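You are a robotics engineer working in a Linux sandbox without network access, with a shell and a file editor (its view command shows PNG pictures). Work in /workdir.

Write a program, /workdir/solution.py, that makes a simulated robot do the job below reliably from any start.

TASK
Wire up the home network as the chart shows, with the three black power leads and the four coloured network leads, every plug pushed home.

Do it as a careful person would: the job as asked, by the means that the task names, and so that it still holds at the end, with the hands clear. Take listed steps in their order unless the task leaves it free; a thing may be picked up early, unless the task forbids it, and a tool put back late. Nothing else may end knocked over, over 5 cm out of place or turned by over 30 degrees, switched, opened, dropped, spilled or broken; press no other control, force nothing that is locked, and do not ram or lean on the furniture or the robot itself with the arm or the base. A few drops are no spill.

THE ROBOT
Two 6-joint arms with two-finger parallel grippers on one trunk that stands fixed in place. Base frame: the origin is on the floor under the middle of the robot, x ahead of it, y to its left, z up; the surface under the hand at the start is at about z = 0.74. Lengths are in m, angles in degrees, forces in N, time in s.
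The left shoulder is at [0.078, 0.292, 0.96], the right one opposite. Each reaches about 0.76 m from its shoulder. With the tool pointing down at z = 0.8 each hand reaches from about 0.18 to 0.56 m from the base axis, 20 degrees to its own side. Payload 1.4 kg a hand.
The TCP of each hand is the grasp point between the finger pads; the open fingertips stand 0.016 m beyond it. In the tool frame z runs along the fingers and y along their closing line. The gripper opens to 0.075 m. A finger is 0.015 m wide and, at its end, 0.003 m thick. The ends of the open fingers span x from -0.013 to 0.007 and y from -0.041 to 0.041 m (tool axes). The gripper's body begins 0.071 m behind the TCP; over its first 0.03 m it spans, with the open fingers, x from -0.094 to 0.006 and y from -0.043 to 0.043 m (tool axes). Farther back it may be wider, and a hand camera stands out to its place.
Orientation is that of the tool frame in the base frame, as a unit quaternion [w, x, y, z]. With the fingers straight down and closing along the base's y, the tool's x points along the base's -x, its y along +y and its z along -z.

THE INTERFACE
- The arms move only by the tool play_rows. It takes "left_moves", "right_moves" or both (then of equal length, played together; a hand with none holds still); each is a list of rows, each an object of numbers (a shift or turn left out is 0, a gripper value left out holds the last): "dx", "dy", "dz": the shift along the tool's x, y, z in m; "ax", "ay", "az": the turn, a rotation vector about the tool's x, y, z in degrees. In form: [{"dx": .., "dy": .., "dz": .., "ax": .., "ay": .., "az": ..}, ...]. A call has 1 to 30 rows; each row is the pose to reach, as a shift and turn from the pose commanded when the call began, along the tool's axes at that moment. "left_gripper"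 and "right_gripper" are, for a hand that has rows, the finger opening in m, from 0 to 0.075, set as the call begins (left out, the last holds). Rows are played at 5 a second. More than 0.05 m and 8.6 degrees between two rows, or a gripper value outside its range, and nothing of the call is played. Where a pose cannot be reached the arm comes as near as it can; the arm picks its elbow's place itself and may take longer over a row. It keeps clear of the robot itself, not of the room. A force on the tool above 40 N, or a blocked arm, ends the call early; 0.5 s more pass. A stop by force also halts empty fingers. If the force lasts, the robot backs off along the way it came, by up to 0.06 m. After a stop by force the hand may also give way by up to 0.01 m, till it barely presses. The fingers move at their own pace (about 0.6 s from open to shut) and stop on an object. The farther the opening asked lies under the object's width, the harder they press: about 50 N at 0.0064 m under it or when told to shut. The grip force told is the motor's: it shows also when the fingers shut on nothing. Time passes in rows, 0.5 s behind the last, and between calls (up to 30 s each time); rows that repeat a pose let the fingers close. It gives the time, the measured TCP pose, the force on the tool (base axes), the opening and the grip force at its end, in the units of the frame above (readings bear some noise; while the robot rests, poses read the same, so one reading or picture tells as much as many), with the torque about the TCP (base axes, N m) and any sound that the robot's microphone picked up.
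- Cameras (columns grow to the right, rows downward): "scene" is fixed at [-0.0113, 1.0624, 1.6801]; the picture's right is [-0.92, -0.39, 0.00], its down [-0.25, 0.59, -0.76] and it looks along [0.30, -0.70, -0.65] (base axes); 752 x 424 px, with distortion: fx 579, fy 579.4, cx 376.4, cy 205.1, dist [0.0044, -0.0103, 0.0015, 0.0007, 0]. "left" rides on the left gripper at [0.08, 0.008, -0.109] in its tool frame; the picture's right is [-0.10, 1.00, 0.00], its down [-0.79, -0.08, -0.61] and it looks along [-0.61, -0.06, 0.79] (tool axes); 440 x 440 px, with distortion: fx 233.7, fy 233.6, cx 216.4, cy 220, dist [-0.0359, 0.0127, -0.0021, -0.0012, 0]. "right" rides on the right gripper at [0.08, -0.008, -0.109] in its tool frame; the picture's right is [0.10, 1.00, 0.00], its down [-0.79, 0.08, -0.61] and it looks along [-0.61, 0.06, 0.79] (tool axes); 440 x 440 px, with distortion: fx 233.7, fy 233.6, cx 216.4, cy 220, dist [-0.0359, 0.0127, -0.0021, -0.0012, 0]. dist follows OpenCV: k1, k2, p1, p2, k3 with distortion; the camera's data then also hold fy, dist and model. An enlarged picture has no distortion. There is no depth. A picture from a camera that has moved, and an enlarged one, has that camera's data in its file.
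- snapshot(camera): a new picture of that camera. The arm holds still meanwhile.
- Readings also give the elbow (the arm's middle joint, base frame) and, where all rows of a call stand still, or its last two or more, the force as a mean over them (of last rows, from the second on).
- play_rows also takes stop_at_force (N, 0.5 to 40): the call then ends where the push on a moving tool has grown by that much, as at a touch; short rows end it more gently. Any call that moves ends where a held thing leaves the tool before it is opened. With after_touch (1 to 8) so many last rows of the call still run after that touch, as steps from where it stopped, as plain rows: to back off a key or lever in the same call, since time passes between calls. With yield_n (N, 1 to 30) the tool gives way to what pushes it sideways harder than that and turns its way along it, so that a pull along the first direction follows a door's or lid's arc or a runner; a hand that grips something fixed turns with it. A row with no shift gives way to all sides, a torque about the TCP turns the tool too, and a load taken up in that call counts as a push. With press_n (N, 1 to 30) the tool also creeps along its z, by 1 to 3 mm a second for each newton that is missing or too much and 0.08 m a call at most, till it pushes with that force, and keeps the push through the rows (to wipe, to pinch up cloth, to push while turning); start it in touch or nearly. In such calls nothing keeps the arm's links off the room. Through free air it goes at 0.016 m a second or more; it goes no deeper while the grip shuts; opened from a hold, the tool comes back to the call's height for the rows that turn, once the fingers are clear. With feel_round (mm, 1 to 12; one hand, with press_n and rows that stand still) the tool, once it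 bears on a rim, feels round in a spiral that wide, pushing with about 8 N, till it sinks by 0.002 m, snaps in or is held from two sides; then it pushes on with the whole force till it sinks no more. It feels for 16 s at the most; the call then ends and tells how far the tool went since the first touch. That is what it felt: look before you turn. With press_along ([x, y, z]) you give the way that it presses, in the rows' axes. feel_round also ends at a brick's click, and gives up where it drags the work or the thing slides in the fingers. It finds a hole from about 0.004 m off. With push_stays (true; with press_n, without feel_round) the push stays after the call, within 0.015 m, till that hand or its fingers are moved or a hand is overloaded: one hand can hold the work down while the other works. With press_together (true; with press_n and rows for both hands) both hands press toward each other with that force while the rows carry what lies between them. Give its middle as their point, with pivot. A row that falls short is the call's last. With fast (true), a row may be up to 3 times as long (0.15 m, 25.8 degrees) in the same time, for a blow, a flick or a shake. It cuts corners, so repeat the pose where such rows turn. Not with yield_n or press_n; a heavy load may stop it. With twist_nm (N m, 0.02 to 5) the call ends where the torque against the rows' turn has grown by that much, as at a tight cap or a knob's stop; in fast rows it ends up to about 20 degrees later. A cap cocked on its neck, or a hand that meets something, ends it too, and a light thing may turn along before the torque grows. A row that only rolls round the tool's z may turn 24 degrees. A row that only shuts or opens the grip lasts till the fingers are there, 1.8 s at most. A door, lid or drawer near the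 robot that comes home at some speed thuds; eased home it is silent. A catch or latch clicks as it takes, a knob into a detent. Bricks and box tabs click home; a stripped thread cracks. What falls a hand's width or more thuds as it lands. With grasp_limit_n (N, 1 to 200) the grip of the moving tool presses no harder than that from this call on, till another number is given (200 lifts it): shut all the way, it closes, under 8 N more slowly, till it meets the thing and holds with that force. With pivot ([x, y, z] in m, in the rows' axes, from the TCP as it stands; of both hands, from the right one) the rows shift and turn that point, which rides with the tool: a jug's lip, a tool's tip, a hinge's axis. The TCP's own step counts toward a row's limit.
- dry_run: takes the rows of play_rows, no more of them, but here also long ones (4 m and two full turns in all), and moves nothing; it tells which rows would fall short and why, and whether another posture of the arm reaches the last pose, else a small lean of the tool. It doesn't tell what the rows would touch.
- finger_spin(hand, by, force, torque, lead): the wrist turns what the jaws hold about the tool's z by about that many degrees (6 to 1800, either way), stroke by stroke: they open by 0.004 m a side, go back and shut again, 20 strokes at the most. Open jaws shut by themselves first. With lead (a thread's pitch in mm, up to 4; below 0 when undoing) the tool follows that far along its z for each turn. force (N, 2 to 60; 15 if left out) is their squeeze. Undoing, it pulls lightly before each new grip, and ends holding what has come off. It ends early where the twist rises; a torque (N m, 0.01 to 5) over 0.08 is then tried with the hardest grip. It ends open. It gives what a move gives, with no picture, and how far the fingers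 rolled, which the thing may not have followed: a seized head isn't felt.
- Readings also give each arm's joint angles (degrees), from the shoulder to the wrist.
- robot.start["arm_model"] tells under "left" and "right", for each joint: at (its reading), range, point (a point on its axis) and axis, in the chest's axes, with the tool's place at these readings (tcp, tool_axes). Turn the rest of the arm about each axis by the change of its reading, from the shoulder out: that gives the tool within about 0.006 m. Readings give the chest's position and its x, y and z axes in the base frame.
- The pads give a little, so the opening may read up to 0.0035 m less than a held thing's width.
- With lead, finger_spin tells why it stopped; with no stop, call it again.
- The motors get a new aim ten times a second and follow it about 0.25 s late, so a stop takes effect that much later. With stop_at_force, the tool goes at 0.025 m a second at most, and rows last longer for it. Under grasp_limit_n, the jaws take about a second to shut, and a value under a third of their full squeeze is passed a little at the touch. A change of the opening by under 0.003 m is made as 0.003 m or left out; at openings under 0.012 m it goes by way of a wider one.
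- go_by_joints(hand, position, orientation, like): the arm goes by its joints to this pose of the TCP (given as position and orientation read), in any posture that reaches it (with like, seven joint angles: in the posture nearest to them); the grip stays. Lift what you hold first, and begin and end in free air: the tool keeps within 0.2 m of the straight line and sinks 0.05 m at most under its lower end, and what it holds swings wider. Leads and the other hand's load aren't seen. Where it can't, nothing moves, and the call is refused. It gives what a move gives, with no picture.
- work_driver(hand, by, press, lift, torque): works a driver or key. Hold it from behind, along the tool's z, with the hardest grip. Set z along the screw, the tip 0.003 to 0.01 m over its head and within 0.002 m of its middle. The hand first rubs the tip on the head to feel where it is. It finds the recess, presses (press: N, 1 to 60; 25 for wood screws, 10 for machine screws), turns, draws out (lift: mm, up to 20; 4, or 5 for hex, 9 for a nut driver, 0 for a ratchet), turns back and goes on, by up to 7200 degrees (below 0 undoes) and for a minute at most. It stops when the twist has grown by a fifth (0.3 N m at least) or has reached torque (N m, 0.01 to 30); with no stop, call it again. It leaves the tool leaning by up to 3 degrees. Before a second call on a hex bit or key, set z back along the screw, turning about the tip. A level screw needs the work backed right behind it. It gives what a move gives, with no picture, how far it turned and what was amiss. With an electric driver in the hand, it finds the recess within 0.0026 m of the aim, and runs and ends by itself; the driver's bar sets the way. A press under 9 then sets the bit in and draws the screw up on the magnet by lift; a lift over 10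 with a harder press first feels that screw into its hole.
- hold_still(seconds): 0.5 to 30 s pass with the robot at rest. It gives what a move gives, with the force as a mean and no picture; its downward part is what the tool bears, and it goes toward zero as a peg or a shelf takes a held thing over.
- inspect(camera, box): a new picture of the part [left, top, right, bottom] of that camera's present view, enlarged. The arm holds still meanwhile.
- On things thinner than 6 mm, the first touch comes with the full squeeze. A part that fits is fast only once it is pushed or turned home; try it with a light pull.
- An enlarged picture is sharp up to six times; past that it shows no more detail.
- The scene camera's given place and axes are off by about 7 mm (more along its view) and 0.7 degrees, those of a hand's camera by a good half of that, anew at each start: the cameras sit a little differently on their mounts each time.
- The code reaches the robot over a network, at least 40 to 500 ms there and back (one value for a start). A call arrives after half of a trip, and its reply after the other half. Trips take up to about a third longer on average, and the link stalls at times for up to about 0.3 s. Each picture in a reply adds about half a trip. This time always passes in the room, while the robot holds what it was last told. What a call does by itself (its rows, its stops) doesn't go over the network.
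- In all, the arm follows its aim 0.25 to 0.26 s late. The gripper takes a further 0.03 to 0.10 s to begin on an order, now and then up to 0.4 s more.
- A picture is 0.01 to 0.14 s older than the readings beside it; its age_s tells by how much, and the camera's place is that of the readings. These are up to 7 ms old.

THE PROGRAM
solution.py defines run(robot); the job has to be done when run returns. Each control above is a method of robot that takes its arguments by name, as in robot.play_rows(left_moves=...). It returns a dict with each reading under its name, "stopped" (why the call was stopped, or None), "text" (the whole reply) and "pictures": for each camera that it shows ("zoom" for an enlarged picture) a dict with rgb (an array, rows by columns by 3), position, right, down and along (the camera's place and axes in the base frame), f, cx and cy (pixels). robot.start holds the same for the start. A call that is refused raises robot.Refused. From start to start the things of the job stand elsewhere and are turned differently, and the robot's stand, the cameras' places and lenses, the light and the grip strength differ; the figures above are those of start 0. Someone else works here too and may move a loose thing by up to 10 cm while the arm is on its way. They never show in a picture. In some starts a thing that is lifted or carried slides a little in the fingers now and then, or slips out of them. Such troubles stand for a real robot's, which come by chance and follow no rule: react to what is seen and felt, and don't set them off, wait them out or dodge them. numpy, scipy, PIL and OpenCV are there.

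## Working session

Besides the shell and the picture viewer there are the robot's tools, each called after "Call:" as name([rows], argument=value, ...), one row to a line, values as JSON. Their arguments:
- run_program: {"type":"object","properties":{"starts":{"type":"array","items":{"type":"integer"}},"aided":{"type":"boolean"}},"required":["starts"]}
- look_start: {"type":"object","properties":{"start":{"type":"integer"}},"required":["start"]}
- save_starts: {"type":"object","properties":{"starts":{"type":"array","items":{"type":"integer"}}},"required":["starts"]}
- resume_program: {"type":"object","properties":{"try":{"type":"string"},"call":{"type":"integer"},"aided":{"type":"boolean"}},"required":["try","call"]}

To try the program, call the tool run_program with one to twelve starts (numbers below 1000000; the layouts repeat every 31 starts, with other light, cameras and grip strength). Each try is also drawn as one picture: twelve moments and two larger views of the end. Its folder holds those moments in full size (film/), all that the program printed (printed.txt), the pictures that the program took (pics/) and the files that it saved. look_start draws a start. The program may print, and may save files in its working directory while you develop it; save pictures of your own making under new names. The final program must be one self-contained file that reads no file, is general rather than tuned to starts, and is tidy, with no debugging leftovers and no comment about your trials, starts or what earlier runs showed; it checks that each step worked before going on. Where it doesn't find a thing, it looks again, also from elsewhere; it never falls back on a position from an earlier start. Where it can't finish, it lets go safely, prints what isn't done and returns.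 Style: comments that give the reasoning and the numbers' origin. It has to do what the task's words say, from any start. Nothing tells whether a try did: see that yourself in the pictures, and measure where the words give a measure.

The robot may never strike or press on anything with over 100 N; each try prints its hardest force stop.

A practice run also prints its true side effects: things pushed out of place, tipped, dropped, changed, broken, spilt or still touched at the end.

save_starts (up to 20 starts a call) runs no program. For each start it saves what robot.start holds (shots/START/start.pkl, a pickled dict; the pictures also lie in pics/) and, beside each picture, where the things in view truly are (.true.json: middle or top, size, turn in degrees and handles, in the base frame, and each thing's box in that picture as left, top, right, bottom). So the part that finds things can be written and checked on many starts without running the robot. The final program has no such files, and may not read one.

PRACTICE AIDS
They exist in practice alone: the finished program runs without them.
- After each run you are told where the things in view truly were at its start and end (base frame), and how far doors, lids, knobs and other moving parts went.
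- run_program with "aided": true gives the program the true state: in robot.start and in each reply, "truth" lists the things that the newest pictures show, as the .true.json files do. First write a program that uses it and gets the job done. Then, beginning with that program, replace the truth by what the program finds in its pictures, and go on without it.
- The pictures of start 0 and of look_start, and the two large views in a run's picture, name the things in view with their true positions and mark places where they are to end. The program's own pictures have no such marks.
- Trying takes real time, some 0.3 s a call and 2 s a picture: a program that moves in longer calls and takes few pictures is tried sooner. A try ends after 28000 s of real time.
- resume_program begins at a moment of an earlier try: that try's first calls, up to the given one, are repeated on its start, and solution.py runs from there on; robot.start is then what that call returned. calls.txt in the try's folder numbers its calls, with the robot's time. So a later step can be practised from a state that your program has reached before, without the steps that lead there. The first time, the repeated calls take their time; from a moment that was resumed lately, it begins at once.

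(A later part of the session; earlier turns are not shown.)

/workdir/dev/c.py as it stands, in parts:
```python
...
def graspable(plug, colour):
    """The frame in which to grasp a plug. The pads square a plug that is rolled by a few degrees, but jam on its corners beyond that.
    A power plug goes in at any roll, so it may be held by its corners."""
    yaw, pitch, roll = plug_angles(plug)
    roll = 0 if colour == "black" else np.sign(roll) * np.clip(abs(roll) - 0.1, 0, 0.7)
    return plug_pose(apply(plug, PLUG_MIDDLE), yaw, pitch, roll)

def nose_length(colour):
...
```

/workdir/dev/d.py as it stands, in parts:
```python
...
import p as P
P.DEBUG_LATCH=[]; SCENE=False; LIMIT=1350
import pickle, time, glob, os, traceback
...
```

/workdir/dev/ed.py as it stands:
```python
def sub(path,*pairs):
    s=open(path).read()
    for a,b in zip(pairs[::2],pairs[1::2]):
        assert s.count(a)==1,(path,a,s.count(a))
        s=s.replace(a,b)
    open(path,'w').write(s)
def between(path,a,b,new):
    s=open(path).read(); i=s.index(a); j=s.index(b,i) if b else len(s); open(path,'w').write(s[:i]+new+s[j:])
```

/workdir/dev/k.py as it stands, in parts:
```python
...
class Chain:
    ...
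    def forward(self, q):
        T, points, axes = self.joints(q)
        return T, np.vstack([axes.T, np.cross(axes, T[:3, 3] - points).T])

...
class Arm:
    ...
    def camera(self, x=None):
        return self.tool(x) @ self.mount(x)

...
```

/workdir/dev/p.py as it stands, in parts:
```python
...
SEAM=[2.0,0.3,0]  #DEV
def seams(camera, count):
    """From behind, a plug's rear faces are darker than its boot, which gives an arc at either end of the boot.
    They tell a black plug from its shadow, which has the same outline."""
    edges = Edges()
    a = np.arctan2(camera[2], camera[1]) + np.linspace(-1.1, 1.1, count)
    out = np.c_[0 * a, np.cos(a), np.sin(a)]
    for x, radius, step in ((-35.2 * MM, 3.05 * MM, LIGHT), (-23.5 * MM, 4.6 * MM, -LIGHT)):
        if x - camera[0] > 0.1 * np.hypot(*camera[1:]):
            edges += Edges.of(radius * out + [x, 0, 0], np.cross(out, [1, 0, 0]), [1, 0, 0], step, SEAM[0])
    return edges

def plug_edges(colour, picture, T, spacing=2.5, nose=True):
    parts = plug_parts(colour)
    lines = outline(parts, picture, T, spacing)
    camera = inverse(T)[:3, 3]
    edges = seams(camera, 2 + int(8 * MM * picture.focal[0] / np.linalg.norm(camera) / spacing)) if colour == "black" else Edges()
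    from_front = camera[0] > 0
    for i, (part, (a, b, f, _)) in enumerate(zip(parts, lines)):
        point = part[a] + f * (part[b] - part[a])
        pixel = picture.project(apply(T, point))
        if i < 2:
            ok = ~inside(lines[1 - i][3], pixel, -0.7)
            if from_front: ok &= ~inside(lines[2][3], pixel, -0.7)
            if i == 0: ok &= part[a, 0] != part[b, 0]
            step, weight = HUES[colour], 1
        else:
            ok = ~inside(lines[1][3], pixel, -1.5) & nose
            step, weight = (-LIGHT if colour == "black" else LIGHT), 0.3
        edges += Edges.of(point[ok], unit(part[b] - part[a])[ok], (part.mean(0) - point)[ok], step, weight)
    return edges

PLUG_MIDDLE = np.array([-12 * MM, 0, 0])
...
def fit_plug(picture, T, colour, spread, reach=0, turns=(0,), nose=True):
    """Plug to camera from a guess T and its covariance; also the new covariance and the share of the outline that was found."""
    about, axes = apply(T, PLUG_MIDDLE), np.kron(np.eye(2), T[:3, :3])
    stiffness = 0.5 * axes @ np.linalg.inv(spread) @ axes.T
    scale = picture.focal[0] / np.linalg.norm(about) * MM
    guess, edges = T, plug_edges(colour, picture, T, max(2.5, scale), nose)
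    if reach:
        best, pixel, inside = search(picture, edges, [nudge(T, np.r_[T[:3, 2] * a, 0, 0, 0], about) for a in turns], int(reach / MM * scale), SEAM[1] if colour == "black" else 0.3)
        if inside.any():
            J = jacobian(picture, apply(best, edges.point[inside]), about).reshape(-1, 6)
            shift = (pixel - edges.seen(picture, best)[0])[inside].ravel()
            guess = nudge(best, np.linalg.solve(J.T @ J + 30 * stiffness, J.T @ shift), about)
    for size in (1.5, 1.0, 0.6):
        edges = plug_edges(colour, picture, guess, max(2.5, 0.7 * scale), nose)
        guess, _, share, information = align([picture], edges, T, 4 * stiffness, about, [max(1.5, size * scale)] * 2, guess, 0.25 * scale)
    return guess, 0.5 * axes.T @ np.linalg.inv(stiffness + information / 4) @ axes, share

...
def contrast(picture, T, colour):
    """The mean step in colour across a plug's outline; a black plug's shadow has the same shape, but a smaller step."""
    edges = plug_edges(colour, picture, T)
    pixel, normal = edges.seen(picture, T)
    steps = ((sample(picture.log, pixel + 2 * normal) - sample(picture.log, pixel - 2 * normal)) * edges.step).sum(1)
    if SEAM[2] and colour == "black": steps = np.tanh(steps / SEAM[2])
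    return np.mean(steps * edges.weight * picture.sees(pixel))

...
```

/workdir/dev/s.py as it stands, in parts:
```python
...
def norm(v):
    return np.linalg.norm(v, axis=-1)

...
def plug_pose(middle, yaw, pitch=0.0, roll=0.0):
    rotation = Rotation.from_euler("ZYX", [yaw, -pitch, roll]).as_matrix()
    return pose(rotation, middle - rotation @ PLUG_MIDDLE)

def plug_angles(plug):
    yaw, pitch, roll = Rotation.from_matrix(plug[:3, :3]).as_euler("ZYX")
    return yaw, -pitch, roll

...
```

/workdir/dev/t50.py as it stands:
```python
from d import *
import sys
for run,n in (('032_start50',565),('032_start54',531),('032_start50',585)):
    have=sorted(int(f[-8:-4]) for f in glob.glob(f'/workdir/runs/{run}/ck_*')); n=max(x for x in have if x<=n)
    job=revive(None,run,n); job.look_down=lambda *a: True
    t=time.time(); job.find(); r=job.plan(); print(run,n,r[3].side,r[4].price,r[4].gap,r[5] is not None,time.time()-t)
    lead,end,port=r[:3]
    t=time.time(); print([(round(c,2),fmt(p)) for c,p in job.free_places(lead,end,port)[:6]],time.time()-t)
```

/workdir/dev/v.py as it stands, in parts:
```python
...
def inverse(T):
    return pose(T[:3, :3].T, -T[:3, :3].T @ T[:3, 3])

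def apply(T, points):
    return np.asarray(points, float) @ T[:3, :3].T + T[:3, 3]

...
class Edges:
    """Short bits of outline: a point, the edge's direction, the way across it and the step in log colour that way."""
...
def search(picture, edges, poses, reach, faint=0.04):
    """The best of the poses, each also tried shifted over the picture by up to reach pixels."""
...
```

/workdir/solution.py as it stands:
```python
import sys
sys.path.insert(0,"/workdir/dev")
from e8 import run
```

```bash
cd /workdir/dev; cat > /tmp/e.py <<'EOF'
from ed import *
between('p.py','SEAM=[','def plug_edges(','')
sub('p.py','''    camera = inverse(T)[:3, 3]
    edges = seams(camera, 2 + int(8 * MM * picture.focal[0] / np.linalg.norm(camera) / spacing)) if colour == "black" else Edges()
    from_front = camera[0] > 0
''','''    edges = Edges()
    from_front = inverse(T)[0, 3] > 0
''','''    if SEAM[2] and colour == "black": steps = np.tanh(steps / SEAM[2])
''','','SEAM[1] if colour == "black" else 0.3','0.3')
sub('c.py','''    A power plug goes in at any roll, so it may be held by its corners."""
    yaw, pitch, roll = plug_angles(plug)
    roll = 0 if colour == "black" else np.sign(roll) * np.clip(abs(roll) - 0.1, 0, 0.7)
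    return plug_pose(apply(plug, PLUG_MIDDLE), yaw, pitch, roll)
''','''    A power plug goes in at any roll, so it may be held by its corners; its shadow makes it seem to lie farther back than it does."""
    yaw, pitch, roll = plug_angles(plug)
    if colour == "black":
        return plug_pose(apply(plug, PLUG_MIDDLE + [2 * MM, 0, 0]), yaw, pitch)
    return plug_pose(apply(plug, PLUG_MIDDLE), yaw, pitch, np.sign(roll) * np.clip(abs(roll) - 0.1, 0, 0.7))
''')
EOF
PYTHONPATH=. python /tmp/e.py; grep -n SEAM p.py; python t50.py | head -3; cd ..; printf 'import sys\nsys.path.insert(0,"/workdir/dev")\nfrom d import run\n' > solution.py; sed -i 's/LIMIT=1350/LIMIT=1600/' dev/d.py
df -h /workdir | tail -1; du -sh runs
```

```text
#0 PLAN yellow switch 1 right 0.41 (-75,-4,6|-42,-0) other (0,90,45|0,-0)
032_start50 565 right 0.40800000000000003 0.032 False 4.81329607963562
[(np.float64(0.27), '(-59,0,6|-18,-0)'), (np.float64(0.29), '(-38,2,6|-10,-0)'), (np.float64(0.3), '(-58,21,6|-15,-0)'), (np.float64(0.32), '(-38,23,6|-7,-0)'), (np.float64(0.36), '(-38,43,6|-3,-0)'), (np.float64(0.52), '(-82,-145,6|-50,-0)')] 1.3381626605987549
/dev/vda        252G   22G   60G  27% /
20G	runs
```

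Call:
run_program(starts=[62,64,65,66,67,69,70,72,73,74,75,76])

```text
start 62: the program ran to its end; ended at 1310 s after 993 calls; force stops 0; side effects: none; picture: runs/037_start62/film.png
truly, at the start (base frame, m): network lead middle [0.323, 0.488, 0.743]; network plug middle [0.43, 0.478, 0.746], turned -110.0 degrees; network plug middle [0.411, 0.427, 0.746], turned -110.0 degrees; power lead middle [0.284, 0.314, 0.743]; power plug middle [0.391, 0.317, 0.746], turned -103.0 degrees; power plug middle [0.379, 0.265, 0.746], turned -103.0 degrees; power lead middle [0.308, 0.167, 0.743]; power plug middle [0.4, 0.22, 0.746], turned -75.0 degrees; power plug middle [0.416, 0.168, 0.746], turned -75.0 degrees; network lead middle [0.267, 0.13, 0.745]; network plug middle [0.375, 0.124, 0.746], turned -108.0 degrees; network plug middle [0.358, 0.071, 0.746], turned -108.0 degrees; power lead middle [0.31, 0.061, 0.744]; power plug middle [0.415, 0.067, 0.746], turned -101.0 degrees; power plug middle [0.405, 0.014, 0.746], turned -101.0 degrees; network lead middle [0.259, -0.109, 0.743]
truly, at the end (base frame, m): network lead middle [0.348, 0.32, 0.771]; network plug middle [0.446, 0.392, 0.785], turned -90.0 degrees; network plug middle [0.446, 0.251, 0.785], turned -90.0 degrees; power lead middle [0.366, 0.233, 0.773]; power plug middle [0.445, 0.352, 0.785], turned -90.0 degrees; power plug middle [0.445, 0.114, 0.785], turned -91.0 degrees; power lead middle [0.36, 0.183, 0.77]; power plug middle [0.445, 0.291, 0.785], turned -90.0 degrees; power plug middle [0.445, 0.076, 0.785], turned -90.0 degrees; network lead middle [0.362, 0.055, 0.771]; network plug middle [0.446, 0.169, 0.785], turned -88.0 degrees; network plug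 middle [0.446, -0.057, 0.785], turned -91.0 degrees; power lead middle [0.346, 0.012, 0.763]; power plug middle [0.445, 0.038, 0.785], turned -91.0 degrees; power plug middle [0.445, -0.019, 0.785], turned -90.0 degrees; network lead middle [0.349, -0.163, 0.767]
END 14 TROUBLE 1 CLEAR 6 laid 6 failed 1

start 64: the program ran to its end; ended at 1434 s after 971 calls; force stops 0; side effects: none; picture: runs/037_start64/film.png
truly, at the start (base frame, m): network lead middle [0.353, 0.34, 0.744]; network plug middle [0.43, 0.414, 0.746], turned -61.0 degrees; network plug middle [0.458, 0.368, 0.746], turned -61.0 degrees; power lead middle [0.361, 0.259, 0.743]; power plug middle [0.468, 0.269, 0.746], turned -96.0 degrees; power plug middle [0.457, 0.217, 0.746], turned -101.0 degrees; power lead middle [0.362, 0.107, 0.747]; power plug middle [0.466, 0.127, 0.746], turned -98.0 degrees; power plug middle [0.459, 0.073, 0.746], turned -98.0 degrees; network lead middle [0.285, 0.073, 0.743]; network plug middle [0.377, 0.13, 0.746], turned -72.0 degrees; network plug middle [0.393, 0.078, 0.746], turned -72.0 degrees; power lead middle [0.367, -0.11, 0.743]; power plug middle [0.435, -0.028, 0.746], turned -54.0 degrees; power plug middle [0.467, -0.072, 0.746], turned -54.0 degrees; network lead middle [0.281, -0.226, 0.743]
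truly, at the end (base frame, m): network lead middle [0.399, 0.27, 0.77]; network plug middle [0.497, 0.342, 0.785], turned -90.0 degrees; network plug middle [0.497, 0.201, 0.785], turned -90.0 degrees; power lead middle [0.416, 0.182, 0.773]; power plug middle [0.495, 0.302, 0.785], turned -90.0 degrees; power plug middle [0.495, 0.064, 0.785], turned -90.0 degrees; power lead middle [0.411, 0.13, 0.771]; power plug middle [0.495, 0.241, 0.785], turned -89.0 degrees; power plug middle [0.495, 0.026, 0.785], turned -90.0 degrees; network lead middle [0.412, 0.005, 0.773]; network plug middle [0.496, 0.119, 0.785], turned -89.0 degrees; network plug middle [0.496, -0.107, 0.785], turned -91.0 degrees; power lead middle [0.395, -0.041, 0.764]; power plug middle [0.495, -0.012, 0.785], turned -90.0 degrees; power plug middle [0.494, -0.069, 0.785], turned -89.0 degrees; network lead middle [0.398, -0.213, 0.766]
END 14 CLEAR 6 laid 7

start 65: the program ran to its end; ended at 1789 s after 1242 calls; force stops 0; side effects: none; picture: runs/037_start65/film.png
truly, at the start (base frame, m): network lead middle [0.323, 0.275, 0.743]; network plug middle [0.427, 0.305, 0.746], turned -89.0 degrees; network plug middle [0.428, 0.251, 0.746], turned -89.0 degrees; power lead middle [0.4, 0.236, 0.744]; power plug middle [0.503, 0.246, 0.746], turned -96.0 degrees; power plug middle [0.497, 0.192, 0.746], turned -96.0 degrees; power lead middle [0.379, 0.09, 0.743]; power plug middle [0.469, 0.146, 0.746], turned -78.0 degrees; power plug middle [0.487, 0.09, 0.746], turned -73.0 degrees; network lead middle [0.392, 0.074, 0.746]; network plug middle [0.495, 0.043, 0.746], turned -122.0 degrees; network plug middle [0.468, -0.004, 0.746], turned -121.0 degrees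; power lead middle [0.404, -0.052, 0.743]; power plug middle [0.509, -0.067, 0.746], turned -112.0 degrees; power plug middle [0.489, -0.117, 0.746], turned -112.0 degrees; network lead middle [0.412, -0.201, 0.745]
truly, at the end (base frame, m): network lead middle [0.449, 0.271, 0.77]; network plug middle [0.546, 0.342, 0.785], turned -91.0 degrees; network plug middle [0.546, 0.201, 0.785], turned -91.0 degrees; power lead middle [0.465, 0.185, 0.774]; power plug middle [0.545, 0.302, 0.785], turned -90.0 degrees; power plug middle [0.545, 0.064, 0.785], turned -91.0 degrees; power lead middle [0.462, 0.13, 0.769]; power plug middle [0.545, 0.241, 0.785], turned -90.0 degrees; power plug middle [0.545, 0.026, 0.785], turned -90.0 degrees; network lead middle [0.461, 0.009, 0.773]; network plug middle [0.546, 0.118, 0.785], turned -88.0 degrees; network plug middle [0.546, -0.106, 0.785], turned -94.0 degrees; power lead middle [0.445, -0.039, 0.765]; power plug middle [0.544, -0.012, 0.785], turned -90.0 degrees; power plug middle [0.545, -0.069, 0.785], turned -90.0 degrees; network lead middle [0.451, -0.211, 0.766]
END 14 TROUBLE 1 CLEAR 11 laid 15

start 66: the program ran to its end; ended at 1499 s after 1027 calls; force stops 0; side effects: none; picture: runs/037_start66/film.png
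truly, at the start (base frame, m): network lead middle [0.332, 0.335, 0.743]; network plug middle [0.433, 0.373, 0.746], turned -84.0 degrees; network plug middle [0.439, 0.32, 0.746], turned -84.0 degrees; power lead middle [0.359, 0.217, 0.743]; power plug middle [0.459, 0.256, 0.746], turned -83.0 degrees; power plug middle [0.465, 0.202, 0.746], turned -83.0 degrees; power lead middle [0.395, 0.131, 0.743]; power plug middle [0.496, 0.168, 0.746], turned -84.0 degrees; power plug middle [0.501, 0.114, 0.746], turned -84.0 degrees; network lead middle [0.362, -0.021, 0.746]; network plug middle [0.443, 0.046, 0.746], turned -65.0 degrees; network plug middle [0.468, 0.006, 0.746], turned -63.0 degrees; power lead middle [0.364, -0.06, 0.743]; power plug middle [0.481, -0.066, 0.746], turned -106.0 degrees; power plug middle [0.439, -0.127, 0.746], turned -107.0 degrees; network lead middle [0.366, -0.184, 0.743]
truly, at the end (base frame, m): network lead middle [0.449, 0.27, 0.77]; network plug middle [0.546, 0.342, 0.785], turned -91.0 degrees; network plug middle [0.546, 0.201, 0.785], turned -90.0 degrees; power lead middle [0.465, 0.182, 0.774]; power plug middle [0.545, 0.302, 0.785], turned -90.0 degrees; power plug middle [0.545, 0.064, 0.785], turned -91.0 degrees; power lead middle [0.46, 0.133, 0.77]; power plug middle [0.545, 0.241, 0.785], turned -90.0 degrees; power plug middle [0.545, 0.026, 0.785], turned -90.0 degrees; network lead middle [0.462, 0.006, 0.772]; network plug middle [0.546, 0.119, 0.785], turned -89.0 degrees; network plug middle [0.546, -0.107, 0.785], turned -91.0 degrees; power lead middle [0.445, -0.038, 0.763]; power plug middle [0.545, -0.012, 0.785], turned -90.0 degrees; power plug middle [0.545, -0.069, 0.785], turned -90.0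 degrees; network lead middle [0.448, -0.213, 0.767]
END 14 CLEAR 10 laid 10

start 67: the program ran to its end; ended at 1633 s after 956 calls; force stops 0; side effects: none; picture: runs/037_start67/film.png
truly, at the start (base frame, m): network lead middle [0.324, 0.278, 0.743]; network plug middle [0.426, 0.309, 0.746], turned -86.0 degrees; network plug middle [0.43, 0.256, 0.746], turned -87.0 degrees; power lead middle [0.336, 0.2, 0.743]; power plug middle [0.443, 0.203, 0.746], turned -104.0 degrees; power plug middle [0.43, 0.15, 0.746], turned -104.0 degrees; power lead middle [0.32, 0.099, 0.743]; power plug middle [0.426, 0.099, 0.746], turned -105.0 degrees; power plug middle [0.413, 0.046, 0.746], turned -105.0 degrees; network lead middle [0.285, -0.019, 0.743]; network plug middle [0.389, 0.01, 0.746], turned -89.0 degrees; network plug middle [0.389, -0.044, 0.746], turned -89.0 degrees; power lead middle [0.318, -0.117, 0.743]; power plug middle [0.423, -0.096, 0.746], turned -93.0 degrees; power plug middle [0.42, -0.15, 0.746], turned -93.0 degrees; network lead middle [0.318, -0.245, 0.743]
truly, at the end (base frame, m): network lead middle [0.398, 0.22, 0.771]; network plug middle [0.497, 0.292, 0.785], turned -90.0 degrees; network plug middle [0.496, 0.151, 0.785], turned -90.0 degrees; power lead middle [0.415, 0.132, 0.774]; power plug middle [0.495, 0.252, 0.785], turned -90.0 degrees; power plug middle [0.495, 0.014, 0.785], turned -90.0 degrees; power lead middle [0.41, 0.083, 0.77]; power plug middle [0.495, 0.191, 0.785], turned -90.0 degrees; power plug middle [0.495, -0.024, 0.785], turned -90.0 degrees; network lead middle [0.412, -0.045, 0.772]; network plug middle [0.496, 0.069, 0.785], turned -89.0 degrees; network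 plug middle [0.496, -0.157, 0.785], turned -90.0 degrees; power lead middle [0.395, -0.088, 0.764]; power plug middle [0.495, -0.062, 0.785], turned -90.0 degrees; power plug middle [0.495, -0.119, 0.785], turned -89.0 degrees; network lead middle [0.399, -0.263, 0.766]
END 14 CLEAR 8 laid 8

start 69: the program ran to its end; ended at 2058 s after 1121 calls; force stops 0; side effects: none; picture: runs/037_start69/film.png
truly, at the start (base frame, m): network lead middle [0.336, 0.423, 0.743]; network plug middle [0.438, 0.458, 0.746], turned -85.0 degrees; network plug middle [0.442, 0.405, 0.746], turned -85.0 degrees; power lead middle [0.404, 0.362, 0.743]; power plug middle [0.508, 0.396, 0.746], turned -83.0 degrees; power plug middle [0.506, 0.345, 0.746], turned -85.0 degrees; power lead middle [0.404, 0.306, 0.745]; power plug middle [0.502, 0.265, 0.746], turned -125.0 degrees; power plug middle [0.47, 0.222, 0.746], turned -128.0 degrees; network lead middle [0.364, 0.109, 0.743]; network plug middle [0.456, 0.161, 0.746], turned -70.0 degrees; network plug middle [0.474, 0.11, 0.746], turned -70.0 degrees; power lead middle [0.381, -0.004, 0.743]; power plug middle [0.471, 0.054, 0.746], turned -73.0 degrees; power plug middle [0.488, 0.002, 0.746], turned -72.0 degrees; network lead middle [0.305, 0.041, 0.743]
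truly, at the end (base frame, m): network lead middle [0.448, 0.37, 0.77]; network plug middle [0.547, 0.442, 0.785], turned -90.0 degrees; network plug middle [0.547, 0.301, 0.785], turned -90.0 degrees; power lead middle [0.466, 0.283, 0.773]; power plug middle [0.545, 0.402, 0.785], turned -90.0 degrees; power plug middle [0.545, 0.164, 0.785], turned -90.0 degrees; power lead middle [0.46, 0.233, 0.77]; power plug middle [0.545, 0.341, 0.785], turned -90.0 degrees; power plug middle [0.545, 0.126, 0.785], turned -90.0 degrees; network lead middle [0.463, 0.107, 0.772]; network plug middle [0.546, 0.219, 0.785], turned -89.0 degrees; network plug middle [0.546, -0.007, 0.785], turned -90.0 degrees; power lead middle [0.445, 0.062, 0.764]; power plug middle [0.545, 0.088, 0.785], turned -90.0 degrees; power plug middle [0.545, 0.031, 0.785], turned -90.0 degrees; network lead middle [0.448, -0.114, 0.769]
END 14 TROUBLE 1 CLEAR 10 laid 12

start 70: the program ran to its end; ended at 1359 s after 966 calls; force stops 0; side effects: none; picture: runs/037_start70/film.png
truly, at the start (base frame, m): network lead middle [0.376, 0.281, 0.743]; network plug middle [0.48, 0.315, 0.746], turned -87.0 degrees; network plug middle [0.479, 0.254, 0.746], turned -88.0 degrees; power lead middle [0.362, 0.185, 0.743]; power plug middle [0.465, 0.197, 0.746], turned -96.0 degrees; power plug middle [0.465, 0.153, 0.746], turned -98.0 degrees; power lead middle [0.404, 0.118, 0.743]; power plug middle [0.512, 0.117, 0.746], turned -106.0 degrees; power plug middle [0.496, 0.066, 0.746], turned -106.0 degrees; network lead middle [0.377, -0.03, 0.744]; network plug middle [0.477, 0.012, 0.746], turned -82.0 degrees; network plug middle [0.485, -0.042, 0.746], turned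 -81.0 degrees; power lead middle [0.338, -0.078, 0.744]; power plug middle [0.438, -0.1, 0.746], turned -117.0 degrees; power plug middle [0.426, -0.14, 0.746], turned -112.0 degrees; network lead middle [0.377, -0.209, 0.743]
truly, at the end (base frame, m): network lead middle [0.449, 0.22, 0.771]; network plug middle [0.546, 0.292, 0.785], turned -90.0 degrees; network plug middle [0.547, 0.151, 0.785], turned -90.0 degrees; power lead middle [0.466, 0.132, 0.773]; power plug middle [0.545, 0.252, 0.785], turned -90.0 degrees; power plug middle [0.545, 0.014, 0.785], turned -90.0 degrees; power lead middle [0.46, 0.083, 0.769]; power plug middle [0.545, 0.191, 0.785], turned -90.0 degrees; power plug middle [0.545, -0.024, 0.785], turned -90.0 degrees; network lead middle [0.463, -0.045, 0.77]; network plug middle [0.547, 0.069, 0.785], turned -89.0 degrees; network plug middle [0.546, -0.157, 0.785], turned -90.0 degrees; power lead middle [0.445, -0.085, 0.762]; power plug middle [0.544, -0.062, 0.784], turned -90.0 degrees; power plug middle [0.545, -0.119, 0.785], turned -90.0 degrees; network lead middle [0.449, -0.263, 0.765]
END 14 CLEAR 8 laid 9

start 72: the program ran to its end; ended at 1506 s after 1069 calls; force stops 0; side effects: none; picture: runs/037_start72/film.png
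truly, at the start (base frame, m): network lead middle [0.294, 0.309, 0.745]; network plug middle [0.395, 0.348, 0.746], turned -83.0 degrees; network plug middle [0.399, 0.292, 0.746], turned -84.0 degrees; power lead middle [0.345, 0.262, 0.743]; power plug middle [0.451, 0.254, 0.746], turned -109.0 degrees; power plug middle [0.433, 0.203, 0.746], turned -109.0 degrees; power lead middle [0.354, 0.097, 0.743]; power plug middle [0.46, 0.129, 0.746], turned -88.0 degrees; power plug middle [0.454, 0.074, 0.746], turned -83.0 degrees; network lead middle [0.296, 0.049, 0.745]; network plug middle [0.398, 0.085, 0.746], turned -86.0 degrees; network plug middle [0.402, 0.031, 0.746], turned -85.0 degrees; power lead middle [0.327, -0.091, 0.743]; power plug middle [0.408, -0.022, 0.746], turned -64.0 degrees; power plug middle [0.432, -0.07, 0.746], turned -64.0 degrees; network lead middle [0.346, -0.208, 0.743]
truly, at the end (base frame, m): network lead middle [0.399, 0.27, 0.77]; network plug middle [0.496, 0.342, 0.785], turned -90.0 degrees; network plug middle [0.496, 0.201, 0.785], turned -90.0 degrees; power lead middle [0.416, 0.183, 0.774]; power plug middle [0.495, 0.302, 0.785], turned -90.0 degrees; power plug middle [0.495, 0.064, 0.785], turned -91.0 degrees; power lead middle [0.41, 0.132, 0.77]; power plug middle [0.495, 0.241, 0.785], turned -90.0 degrees; power plug middle [0.495, 0.026, 0.785], turned -91.0 degrees; network lead middle [0.412, 0.004, 0.772]; network plug middle [0.496, 0.118, 0.785], turned -86.0 degrees; network plug middle [0.496, -0.107, 0.785], turned -91.0 degrees; power lead middle [0.395, -0.043, 0.765]; power plug middle [0.495, -0.012, 0.785], turned -90.0 degrees; power plug middle [0.495, -0.069, 0.785], turned -90.0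 degrees; network lead middle [0.398, -0.213, 0.769]
END 14 TROUBLE 3 CLEAR 16 laid 7

start 73: the program ran to its end; ended at 1842 s after 1058 calls; force stops 0; side effects: none; picture: runs/037_start73/film.png
truly, at the start (base frame, m): network lead middle [0.37, 0.374, 0.743]; network plug middle [0.474, 0.344, 0.746], turned -121.0 degrees; network plug middle [0.446, 0.298, 0.746], turned -121.0 degrees; power lead middle [0.348, 0.159, 0.744]; power plug middle [0.438, 0.216, 0.746], turned -73.0 degrees; power plug middle [0.455, 0.165, 0.746], turned -72.0 degrees; power lead middle [0.317, 0.114, 0.743]; power plug middle [0.422, 0.118, 0.746], turned -105.0 degrees; power plug middle [0.413, 0.064, 0.746], turned -103.0 degrees; network lead middle [0.314, -0.045, 0.743]; network plug middle [0.415, 0.002, 0.746], turned -76.0 degrees; network plug middle [0.418, -0.054, 0.746], turned -79.0 degrees; power lead middle [0.348, -0.126, 0.743]; power plug middle [0.454, -0.116, 0.746], turned -94.0 degrees; power plug middle [0.447, -0.167, 0.746], turned -101.0 degrees; network lead middle [0.355, -0.244, 0.743]
truly, at the end (base frame, m): network lead middle [0.397, 0.222, 0.78]; network plug middle [0.497, 0.292, 0.785], turned -91.0 degrees; network plug middle [0.496, 0.151, 0.785], turned -90.0 degrees; power lead middle [0.418, 0.13, 0.771]; power plug middle [0.495, 0.252, 0.785], turned -90.0 degrees; power plug middle [0.495, 0.014, 0.785], turned -156.0 degrees; power lead middle [0.411, 0.084, 0.766]; power plug middle [0.494, 0.191, 0.784], turned -90.0 degrees; power plug middle [0.495, -0.024, 0.785], turned -90.0 degrees; network lead middle [0.413, -0.045, 0.771]; network plug middle [0.497, 0.069, 0.785], turned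 -90.0 degrees; network plug middle [0.496, -0.157, 0.785], turned -91.0 degrees; power lead middle [0.395, -0.09, 0.764]; power plug middle [0.495, -0.062, 0.785], turned -89.0 degrees; power plug middle [0.495, -0.119, 0.785], turned -89.0 degrees; network lead middle [0.402, -0.248, 0.767]
END 14 TROUBLE 1 CLEAR 10 laid 11

start 74: the program ran to its end; ended at 1390 s after 1012 calls; force stops 0; side effects: none; picture: runs/037_start74/film.png
truly, at the start (base frame, m): network lead middle [0.287, 0.332, 0.743]; network plug middle [0.395, 0.322, 0.746], turned -110.0 degrees; network plug middle [0.376, 0.271, 0.746], turned -110.0 degrees; power lead middle [0.297, 0.149, 0.743]; power plug middle [0.404, 0.144, 0.746], turned -107.0 degrees; power plug middle [0.388, 0.093, 0.746], turned -107.0 degrees; power lead middle [0.36, 0.072, 0.743]; power plug middle [0.454, 0.099, 0.746], turned -78.0 degrees; power plug middle [0.465, 0.046, 0.746], turned -78.0 degrees; network lead middle [0.356, -0.049, 0.743]; network plug middle [0.459, -0.014, 0.746], turned -83.0 degrees; network plug middle [0.46, -0.066, 0.746], turned -84.0 degrees; power lead middle [0.325, -0.115, 0.743]; power plug middle [0.427, -0.118, 0.746], turned -108.0 degrees; power plug middle [0.422, -0.167, 0.746], turned -108.0 degrees; network lead middle [0.341, -0.199, 0.743]
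truly, at the end (base frame, m): network lead middle [0.399, 0.22, 0.771]; network plug middle [0.496, 0.292, 0.785], turned -90.0 degrees; network plug middle [0.496, 0.151, 0.785], turned -90.0 degrees; power lead middle [0.416, 0.132, 0.773]; power plug middle [0.495, 0.252, 0.785], turned -90.0 degrees; power plug middle [0.495, 0.014, 0.785], turned -90.0 degrees; power lead middle [0.412, 0.09, 0.771]; power plug middle [0.495, 0.191, 0.785], turned -90.0 degrees; power plug middle [0.495, -0.024, 0.785], turned -90.0 degrees; network lead middle [0.412, -0.045, 0.772]; network plug middle [0.496, 0.069, 0.785], turned -89.0 degrees; network plug middle [0.496, -0.157, 0.785], turned -91.0 degrees; power lead middle [0.395, -0.089, 0.763]; power plug middle [0.495, -0.062, 0.785], turned -90.0 degrees; power plug middle [0.495, -0.119, 0.785], turned -89.0 degrees; network lead middle [0.399, -0.263, 0.767]
END 14 CLEAR 10 laid 10

start 75: the program ran to its end; ended at 1271 s after 966 calls; force stops 0; side effects: none; picture: runs/037_start75/film.png
truly, at the start (base frame, m): network lead middle [0.366, 0.389, 0.743]; network plug middle [0.469, 0.42, 0.746], turned -87.0 degrees; network plug middle [0.472, 0.366, 0.746], turned -87.0 degrees; power lead middle [0.344, 0.194, 0.743]; power plug middle [0.418, 0.271, 0.746], turned -59.0 degrees; power plug middle [0.447, 0.224, 0.746], turned -59.0 degrees; power lead middle [0.34, 0.097, 0.743]; power plug middle [0.426, 0.16, 0.746], turned -68.0 degrees; power plug middle [0.446, 0.11, 0.746], turned -70.0 degrees; network lead middle [0.336, 0.04, 0.745]; network plug middle [0.444, 0.051, 0.746], turned -96.0 degrees; network plug middle [0.435, 0.012, 0.746], turned -90.0 degrees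; power lead middle [0.334, -0.036, 0.743]; power plug middle [0.44, -0.021, 0.746], turned -96.0 degrees; power plug middle [0.434, -0.074, 0.746], turned -96.0 degrees; network lead middle [0.286, -0.186, 0.743]
truly, at the end (base frame, m): network lead middle [0.399, 0.27, 0.77]; network plug middle [0.497, 0.342, 0.785], turned -90.0 degrees; network plug middle [0.497, 0.201, 0.785], turned -90.0 degrees; power lead middle [0.416, 0.182, 0.773]; power plug middle [0.495, 0.302, 0.785], turned -90.0 degrees; power plug middle [0.495, 0.064, 0.785], turned -90.0 degrees; power lead middle [0.41, 0.133, 0.769]; power plug middle [0.495, 0.241, 0.785], turned -90.0 degrees; power plug middle [0.495, 0.026, 0.785], turned -91.0 degrees; network lead middle [0.413, 0.005, 0.772]; network plug middle [0.496, 0.118, 0.785], turned -89.0 degrees; network plug middle [0.496, -0.107, 0.785], turned -91.0 degrees; power lead middle [0.395, -0.039, 0.763]; power plug middle [0.495, -0.012, 0.785], turned -90.0 degrees; power plug middle [0.495, -0.069, 0.785], turned -89.0 degrees; network lead middle [0.398, -0.214, 0.769]
END 14 TROUBLE 1 CLEAR 6 laid 6

start 76: the program ran to its end; ended at 1650 s after 992 calls; force stops 0; side effects: none; picture: runs/037_start76/film.png
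truly, at the start (base frame, m): network lead middle [0.395, 0.322, 0.743]; network plug middle [0.487, 0.378, 0.746], turned -73.0 degrees; network plug middle [0.502, 0.326, 0.746], turned -73.0 degrees; power lead middle [0.4, 0.234, 0.743]; power plug middle [0.499, 0.274, 0.746], turned -82.0 degrees; power plug middle [0.506, 0.22, 0.746], turned -82.0 degrees; power lead middle [0.391, 0.131, 0.743]; power plug middle [0.489, 0.173, 0.746], turned -82.0 degrees; power plug middle [0.497, 0.119, 0.746], turned -82.0 degrees; network lead middle [0.364, 0.016, 0.743]; network plug middle [0.466, 0.05, 0.746], turned -86.0 degrees; network plug middle [0.47, -0.003, 0.746], turned -86.0 degrees; power lead middle [0.402, -0.105, 0.743]; power plug middle [0.494, -0.05, 0.746], turned -74.0 degrees; power plug middle [0.509, -0.102, 0.746], turned -74.0 degrees; network lead middle [0.4, -0.196, 0.743]
truly, at the end (base frame, m): network lead middle [0.449, 0.27, 0.771]; network plug middle [0.547, 0.342, 0.785], turned -90.0 degrees; network plug middle [0.547, 0.201, 0.785], turned -90.0 degrees; power lead middle [0.466, 0.182, 0.773]; power plug middle [0.545, 0.302, 0.784], turned -90.0 degrees; power plug middle [0.545, 0.064, 0.785], turned -90.0 degrees; power lead middle [0.46, 0.133, 0.771]; power plug middle [0.545, 0.241, 0.785], turned -90.0 degrees; power plug middle [0.545, 0.026, 0.785], turned -90.0 degrees; network lead middle [0.462, 0.005, 0.772]; network plug middle [0.546, 0.118, 0.785], turned -89.0 degrees; network plug middle [0.546, -0.107, 0.785], turned -91.0 degrees; power lead middle [0.445, -0.039, 0.764]; power plug middle [0.545, -0.012, 0.785], turned -90.0 degrees; power plug middle [0.545, -0.069, 0.785], turned -90.0 degrees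; network lead middle [0.449, -0.213, 0.766]
END 14 CLEAR 10 laid 10
```

```bash
cd /workdir; ls runs/037_start62/film | tr '\n' ' '; grep -H -E "TROUBLE|REGRIP|POP|LOOSE|SWING" runs/037_*/notes.txt | sed 's/runs.037_start//; s/.notes.txt//' | cut -c1-140; echo; grep -H " port " runs/037_*/notes.txt | grep -v TROUBLE | python -c "
import sys,re,collections,numpy as np
D=collections.defaultdict(list)
for l in sys.stdin:
    m=re.search(r'port (\w+ \w+) \[(.*)\] (\S+) empty (\S+)',l); D[m[1]].append([float(m[2].split()[0]),float(m[3]),float(m[4])])
for k,v in D.items(): v=np.array(v); print(k,len(v),'x',v[:,0].min(),v[:,0].max(),'share',v[:,1].min(),np.median(v[:,1]),'empty',v[:,2].max())"
```

```text
00_0s.png 01_37s.png 02_88s.png 03_141s.png 04_206s.png 05_329s.png 06_455s.png 07_695s.png 08_817s.png 09_957s.png 10_1177s.png 11_1310s.png 62:#330 TROUBLE the arm fell short of its aim
65:#599 TROUBLE stopped in row 1 (right hand): the arm was blocked (hand on something outside); the comman
69:#649 TROUBLE stopped in row 4 (left hand): the held thing left the tool; the commanded pose is now the 
72:#208 TROUBLE the fingers didn't shut on the cable
72:#244 TROUBLE the fingers didn't shut on the cable
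72:#280 TROUBLE the fingers didn't shut on the cable
73:#896 TROUBLE stopped in row 3 (left hand): the force on the tool changed by as much as was asked; the c
75:#259 TROUBLE stopped in row 3 (right hand): the arm was blocked (hand on something outside); the comman

modem LAN 12 x 0.9 1.4 share 0.81 0.835 empty 0.56
modem 9V 12 x -0.3 1.1 share 0.85 0.89 empty 0.48
router 12V 12 x -0.5 1.1 share 0.5 0.63 empty 0.29
router WAN 12 x 0.6 1.1 share 0.81 0.845 empty 0.35
router LAN2 12 x -0.1 1.2 share 0.76 0.8 empty 0.47
backup 9V 12 x 0.1 0.8 share 0.81 0.9 empty 0.31
backup 12V 12 x 0.4 0.8 share 0.79 0.91 empty 0.35
backup 5V 12 x -0.4 1.2 share 0.66 0.855 empty 0.32
switch 5V 12 x 0.1 2.8 share 0.45 0.535 empty 0.34
switch 1 12 x -0.3 1.3 share 0.69 0.775 empty 0.41
switch 2 12 x 0.2 0.9 share 0.71 0.79 empty 0.41
switch 3 12 x 0.4 1.0 share 0.81 0.855 empty 0.39
wall STUDY 12 x -0.1 0.9 share 0.79 0.84 empty 0.51
wall LOFT 12 x -0.8 0.8 share 0.82 0.835 empty 0.71
```

View /workdir/runs/037_start73/film.png

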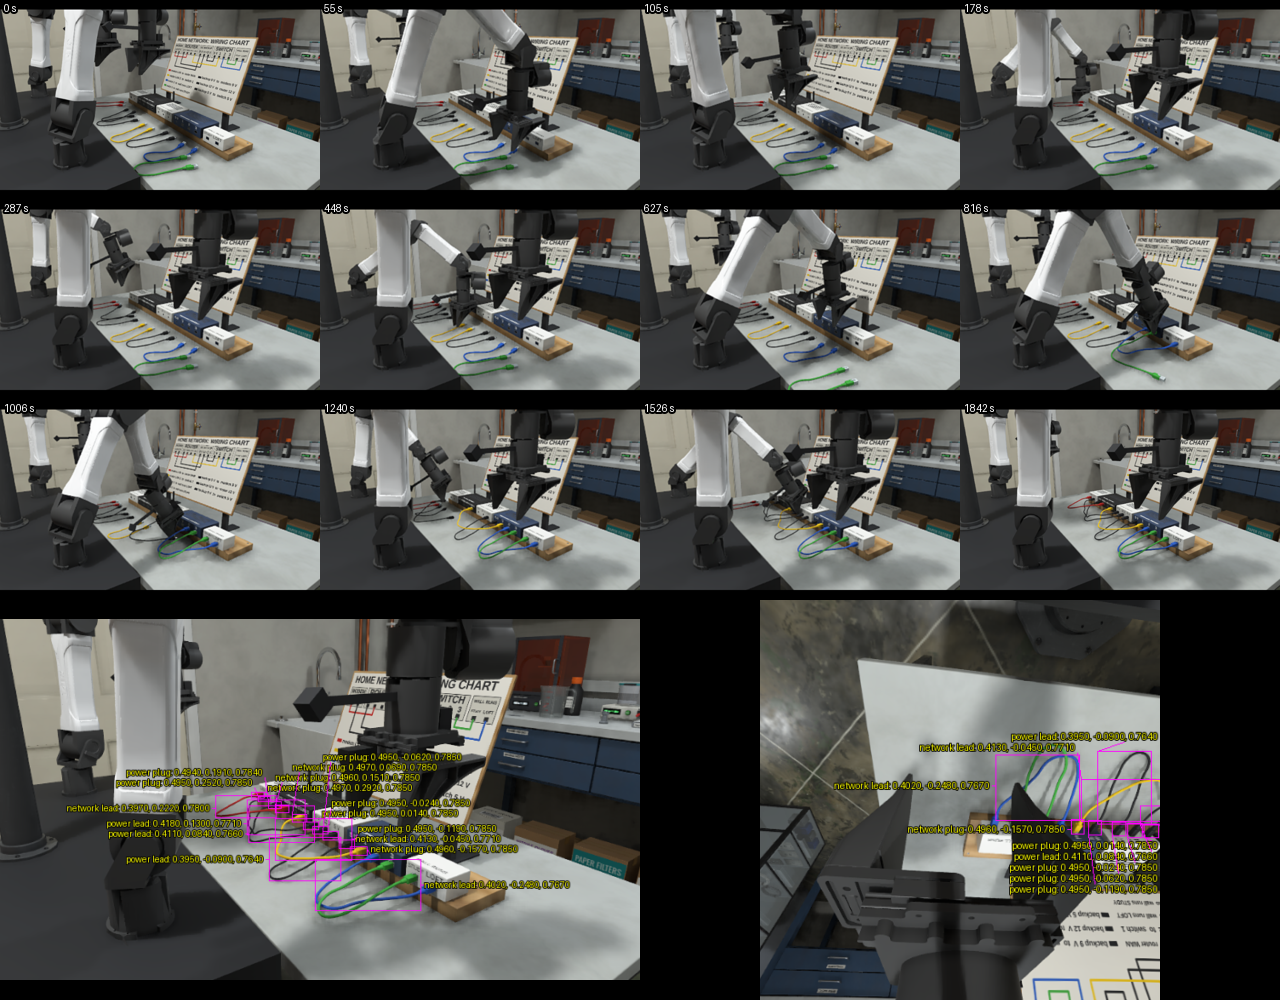

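```bash
cd /workdir; cat dev/t36.py; python dev/brief.py 037_start65 540 660; python dev/brief.py 037_start75 200 300;  python dev/brief.py 037_start72 150 330; python dev/brief.py 037_start62 280 350; python dev/brief.py 037_start73 850 920; python dev/brief.py 037_start69 600 700
```

```text
import sys
from d import *
from h import load
run,ck,a,b=sys.argv[1],int(sys.argv[2]),int(sys.argv[3]),int(sys.argv[4])
L=load('/workdir/runs/'+run,False); side=sys.argv[5]
for n in range(a,b):
    name,kw,r=L[n]
    if name=='play_rows':
        row=kw[side+'_moves'][-1]
        print(n,len(kw[side+'_moves']),np.round([row[k]*1e3 for k in('dx','dy','dz')],1),np.round([row[k] for k in('ax','ay','az')],1),np.round(np.array(r[side+'_position'])*1e3,1),r[side+'_force'],np.round(Rotation.from_quat(np.roll(r[side+'_orientation'],-1)).as_euler('ZYX',degrees=True),1),r.get('heard') or '')
    else: print(n,name,[p['file'] for p in r['pictures'].values()])
print(r[side+'_joint angles'] if side+'_joint angles' in r else '')
 HOME
558 green wall STUDY r 0.0 (-132,-357,7|-71,1) g13.0 tip[-0.2 -0.9] !599 stopped in row 1 (right hand): the arm was blocked (hand on 
629 green wall STUDY r 0.0 (-44,-274,6|-15,-1) g12.7 HOME
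 g2.5 laid
220 blue switch 2 r 0.0 (-108,-179,6|4,1) o(-105,-234,6|4,1) g12.7 !259 stopped in row 3 (right hand): the arm was blocked (hand on 
289 blue switch 2 r 0.0 (-130,-174,6|16,-0) o(-95,-254,6|2,-0)

156 CLEAR black modem 9V 0.01 (-63,173,6|-18,-0) (-63,249,6|-7,-0) left 0.01 g2.2 laid
175 CLEAR black router 12V 0.0 (-39,101,6|3,0) (-63,185,6|14,-0) left 0.0 g1.8 laid
198 CLEAR black router 12V 0.33 (-42,46,6|1,0) (-63,131,6|12,-0) left 0.05 g0.0 !208 the fingers didn't shut on the cable
234 CLEAR black router 12V 0.66 (-41,44,8|-3,6) (-63,130,6|9,-0) left 0.01 g0.0 !244 the fingers didn't shut on the cable
270 CLEAR black router 12V 0.72 (-42,45,6|-3,0) (-63,130,6|8,-0) left 0.18 g0.0 !280 the fingers didn't shut on the cable
306 CLEAR black router 12V 0.53 (-42,45,7|-2,3) (-63,130,6|10,-0) left 0.5
306 CLEAR green switch 3 0.0 (-142,-327,6|26,1) (-118,-402,6|15,-0) right 0.0 g3.1 laid
327 CLEAR black router 12V 0.53 (-42,45,7|-2,3) (-63,130,6|10,-0) left 0.5
327 CLEAR green switch 3 0.03 (-158,-278,6|35,-0) (-119,-347,6|17,-0) right 0.03
 HOME
313 green switch 3 r 0.0 (-118,-348,6|16,0) o(-97,-401,6|16,0) g13.0 !330 the arm fell short of its aim
 HOME
876 red router WAN l 0.0 (-64,339,6|-5,-0) o(-62,396,6|-7,-0) g12.6 !896 stopped in row 3 (left hand): the force on the tool changed 
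 tip0.3 -0.1] HOME
632 yellow router LAN2 l 0.0 (-90,54,5|20,0) o(-75,-16,7|18,0) g12.8 !649 stopped in row 4 (left hand): the held thing left the tool; 
679 yellow router LAN2 l 0.5 (-87,55,5|19,0) o(-74,-17,7|10,-0) g12.8
```

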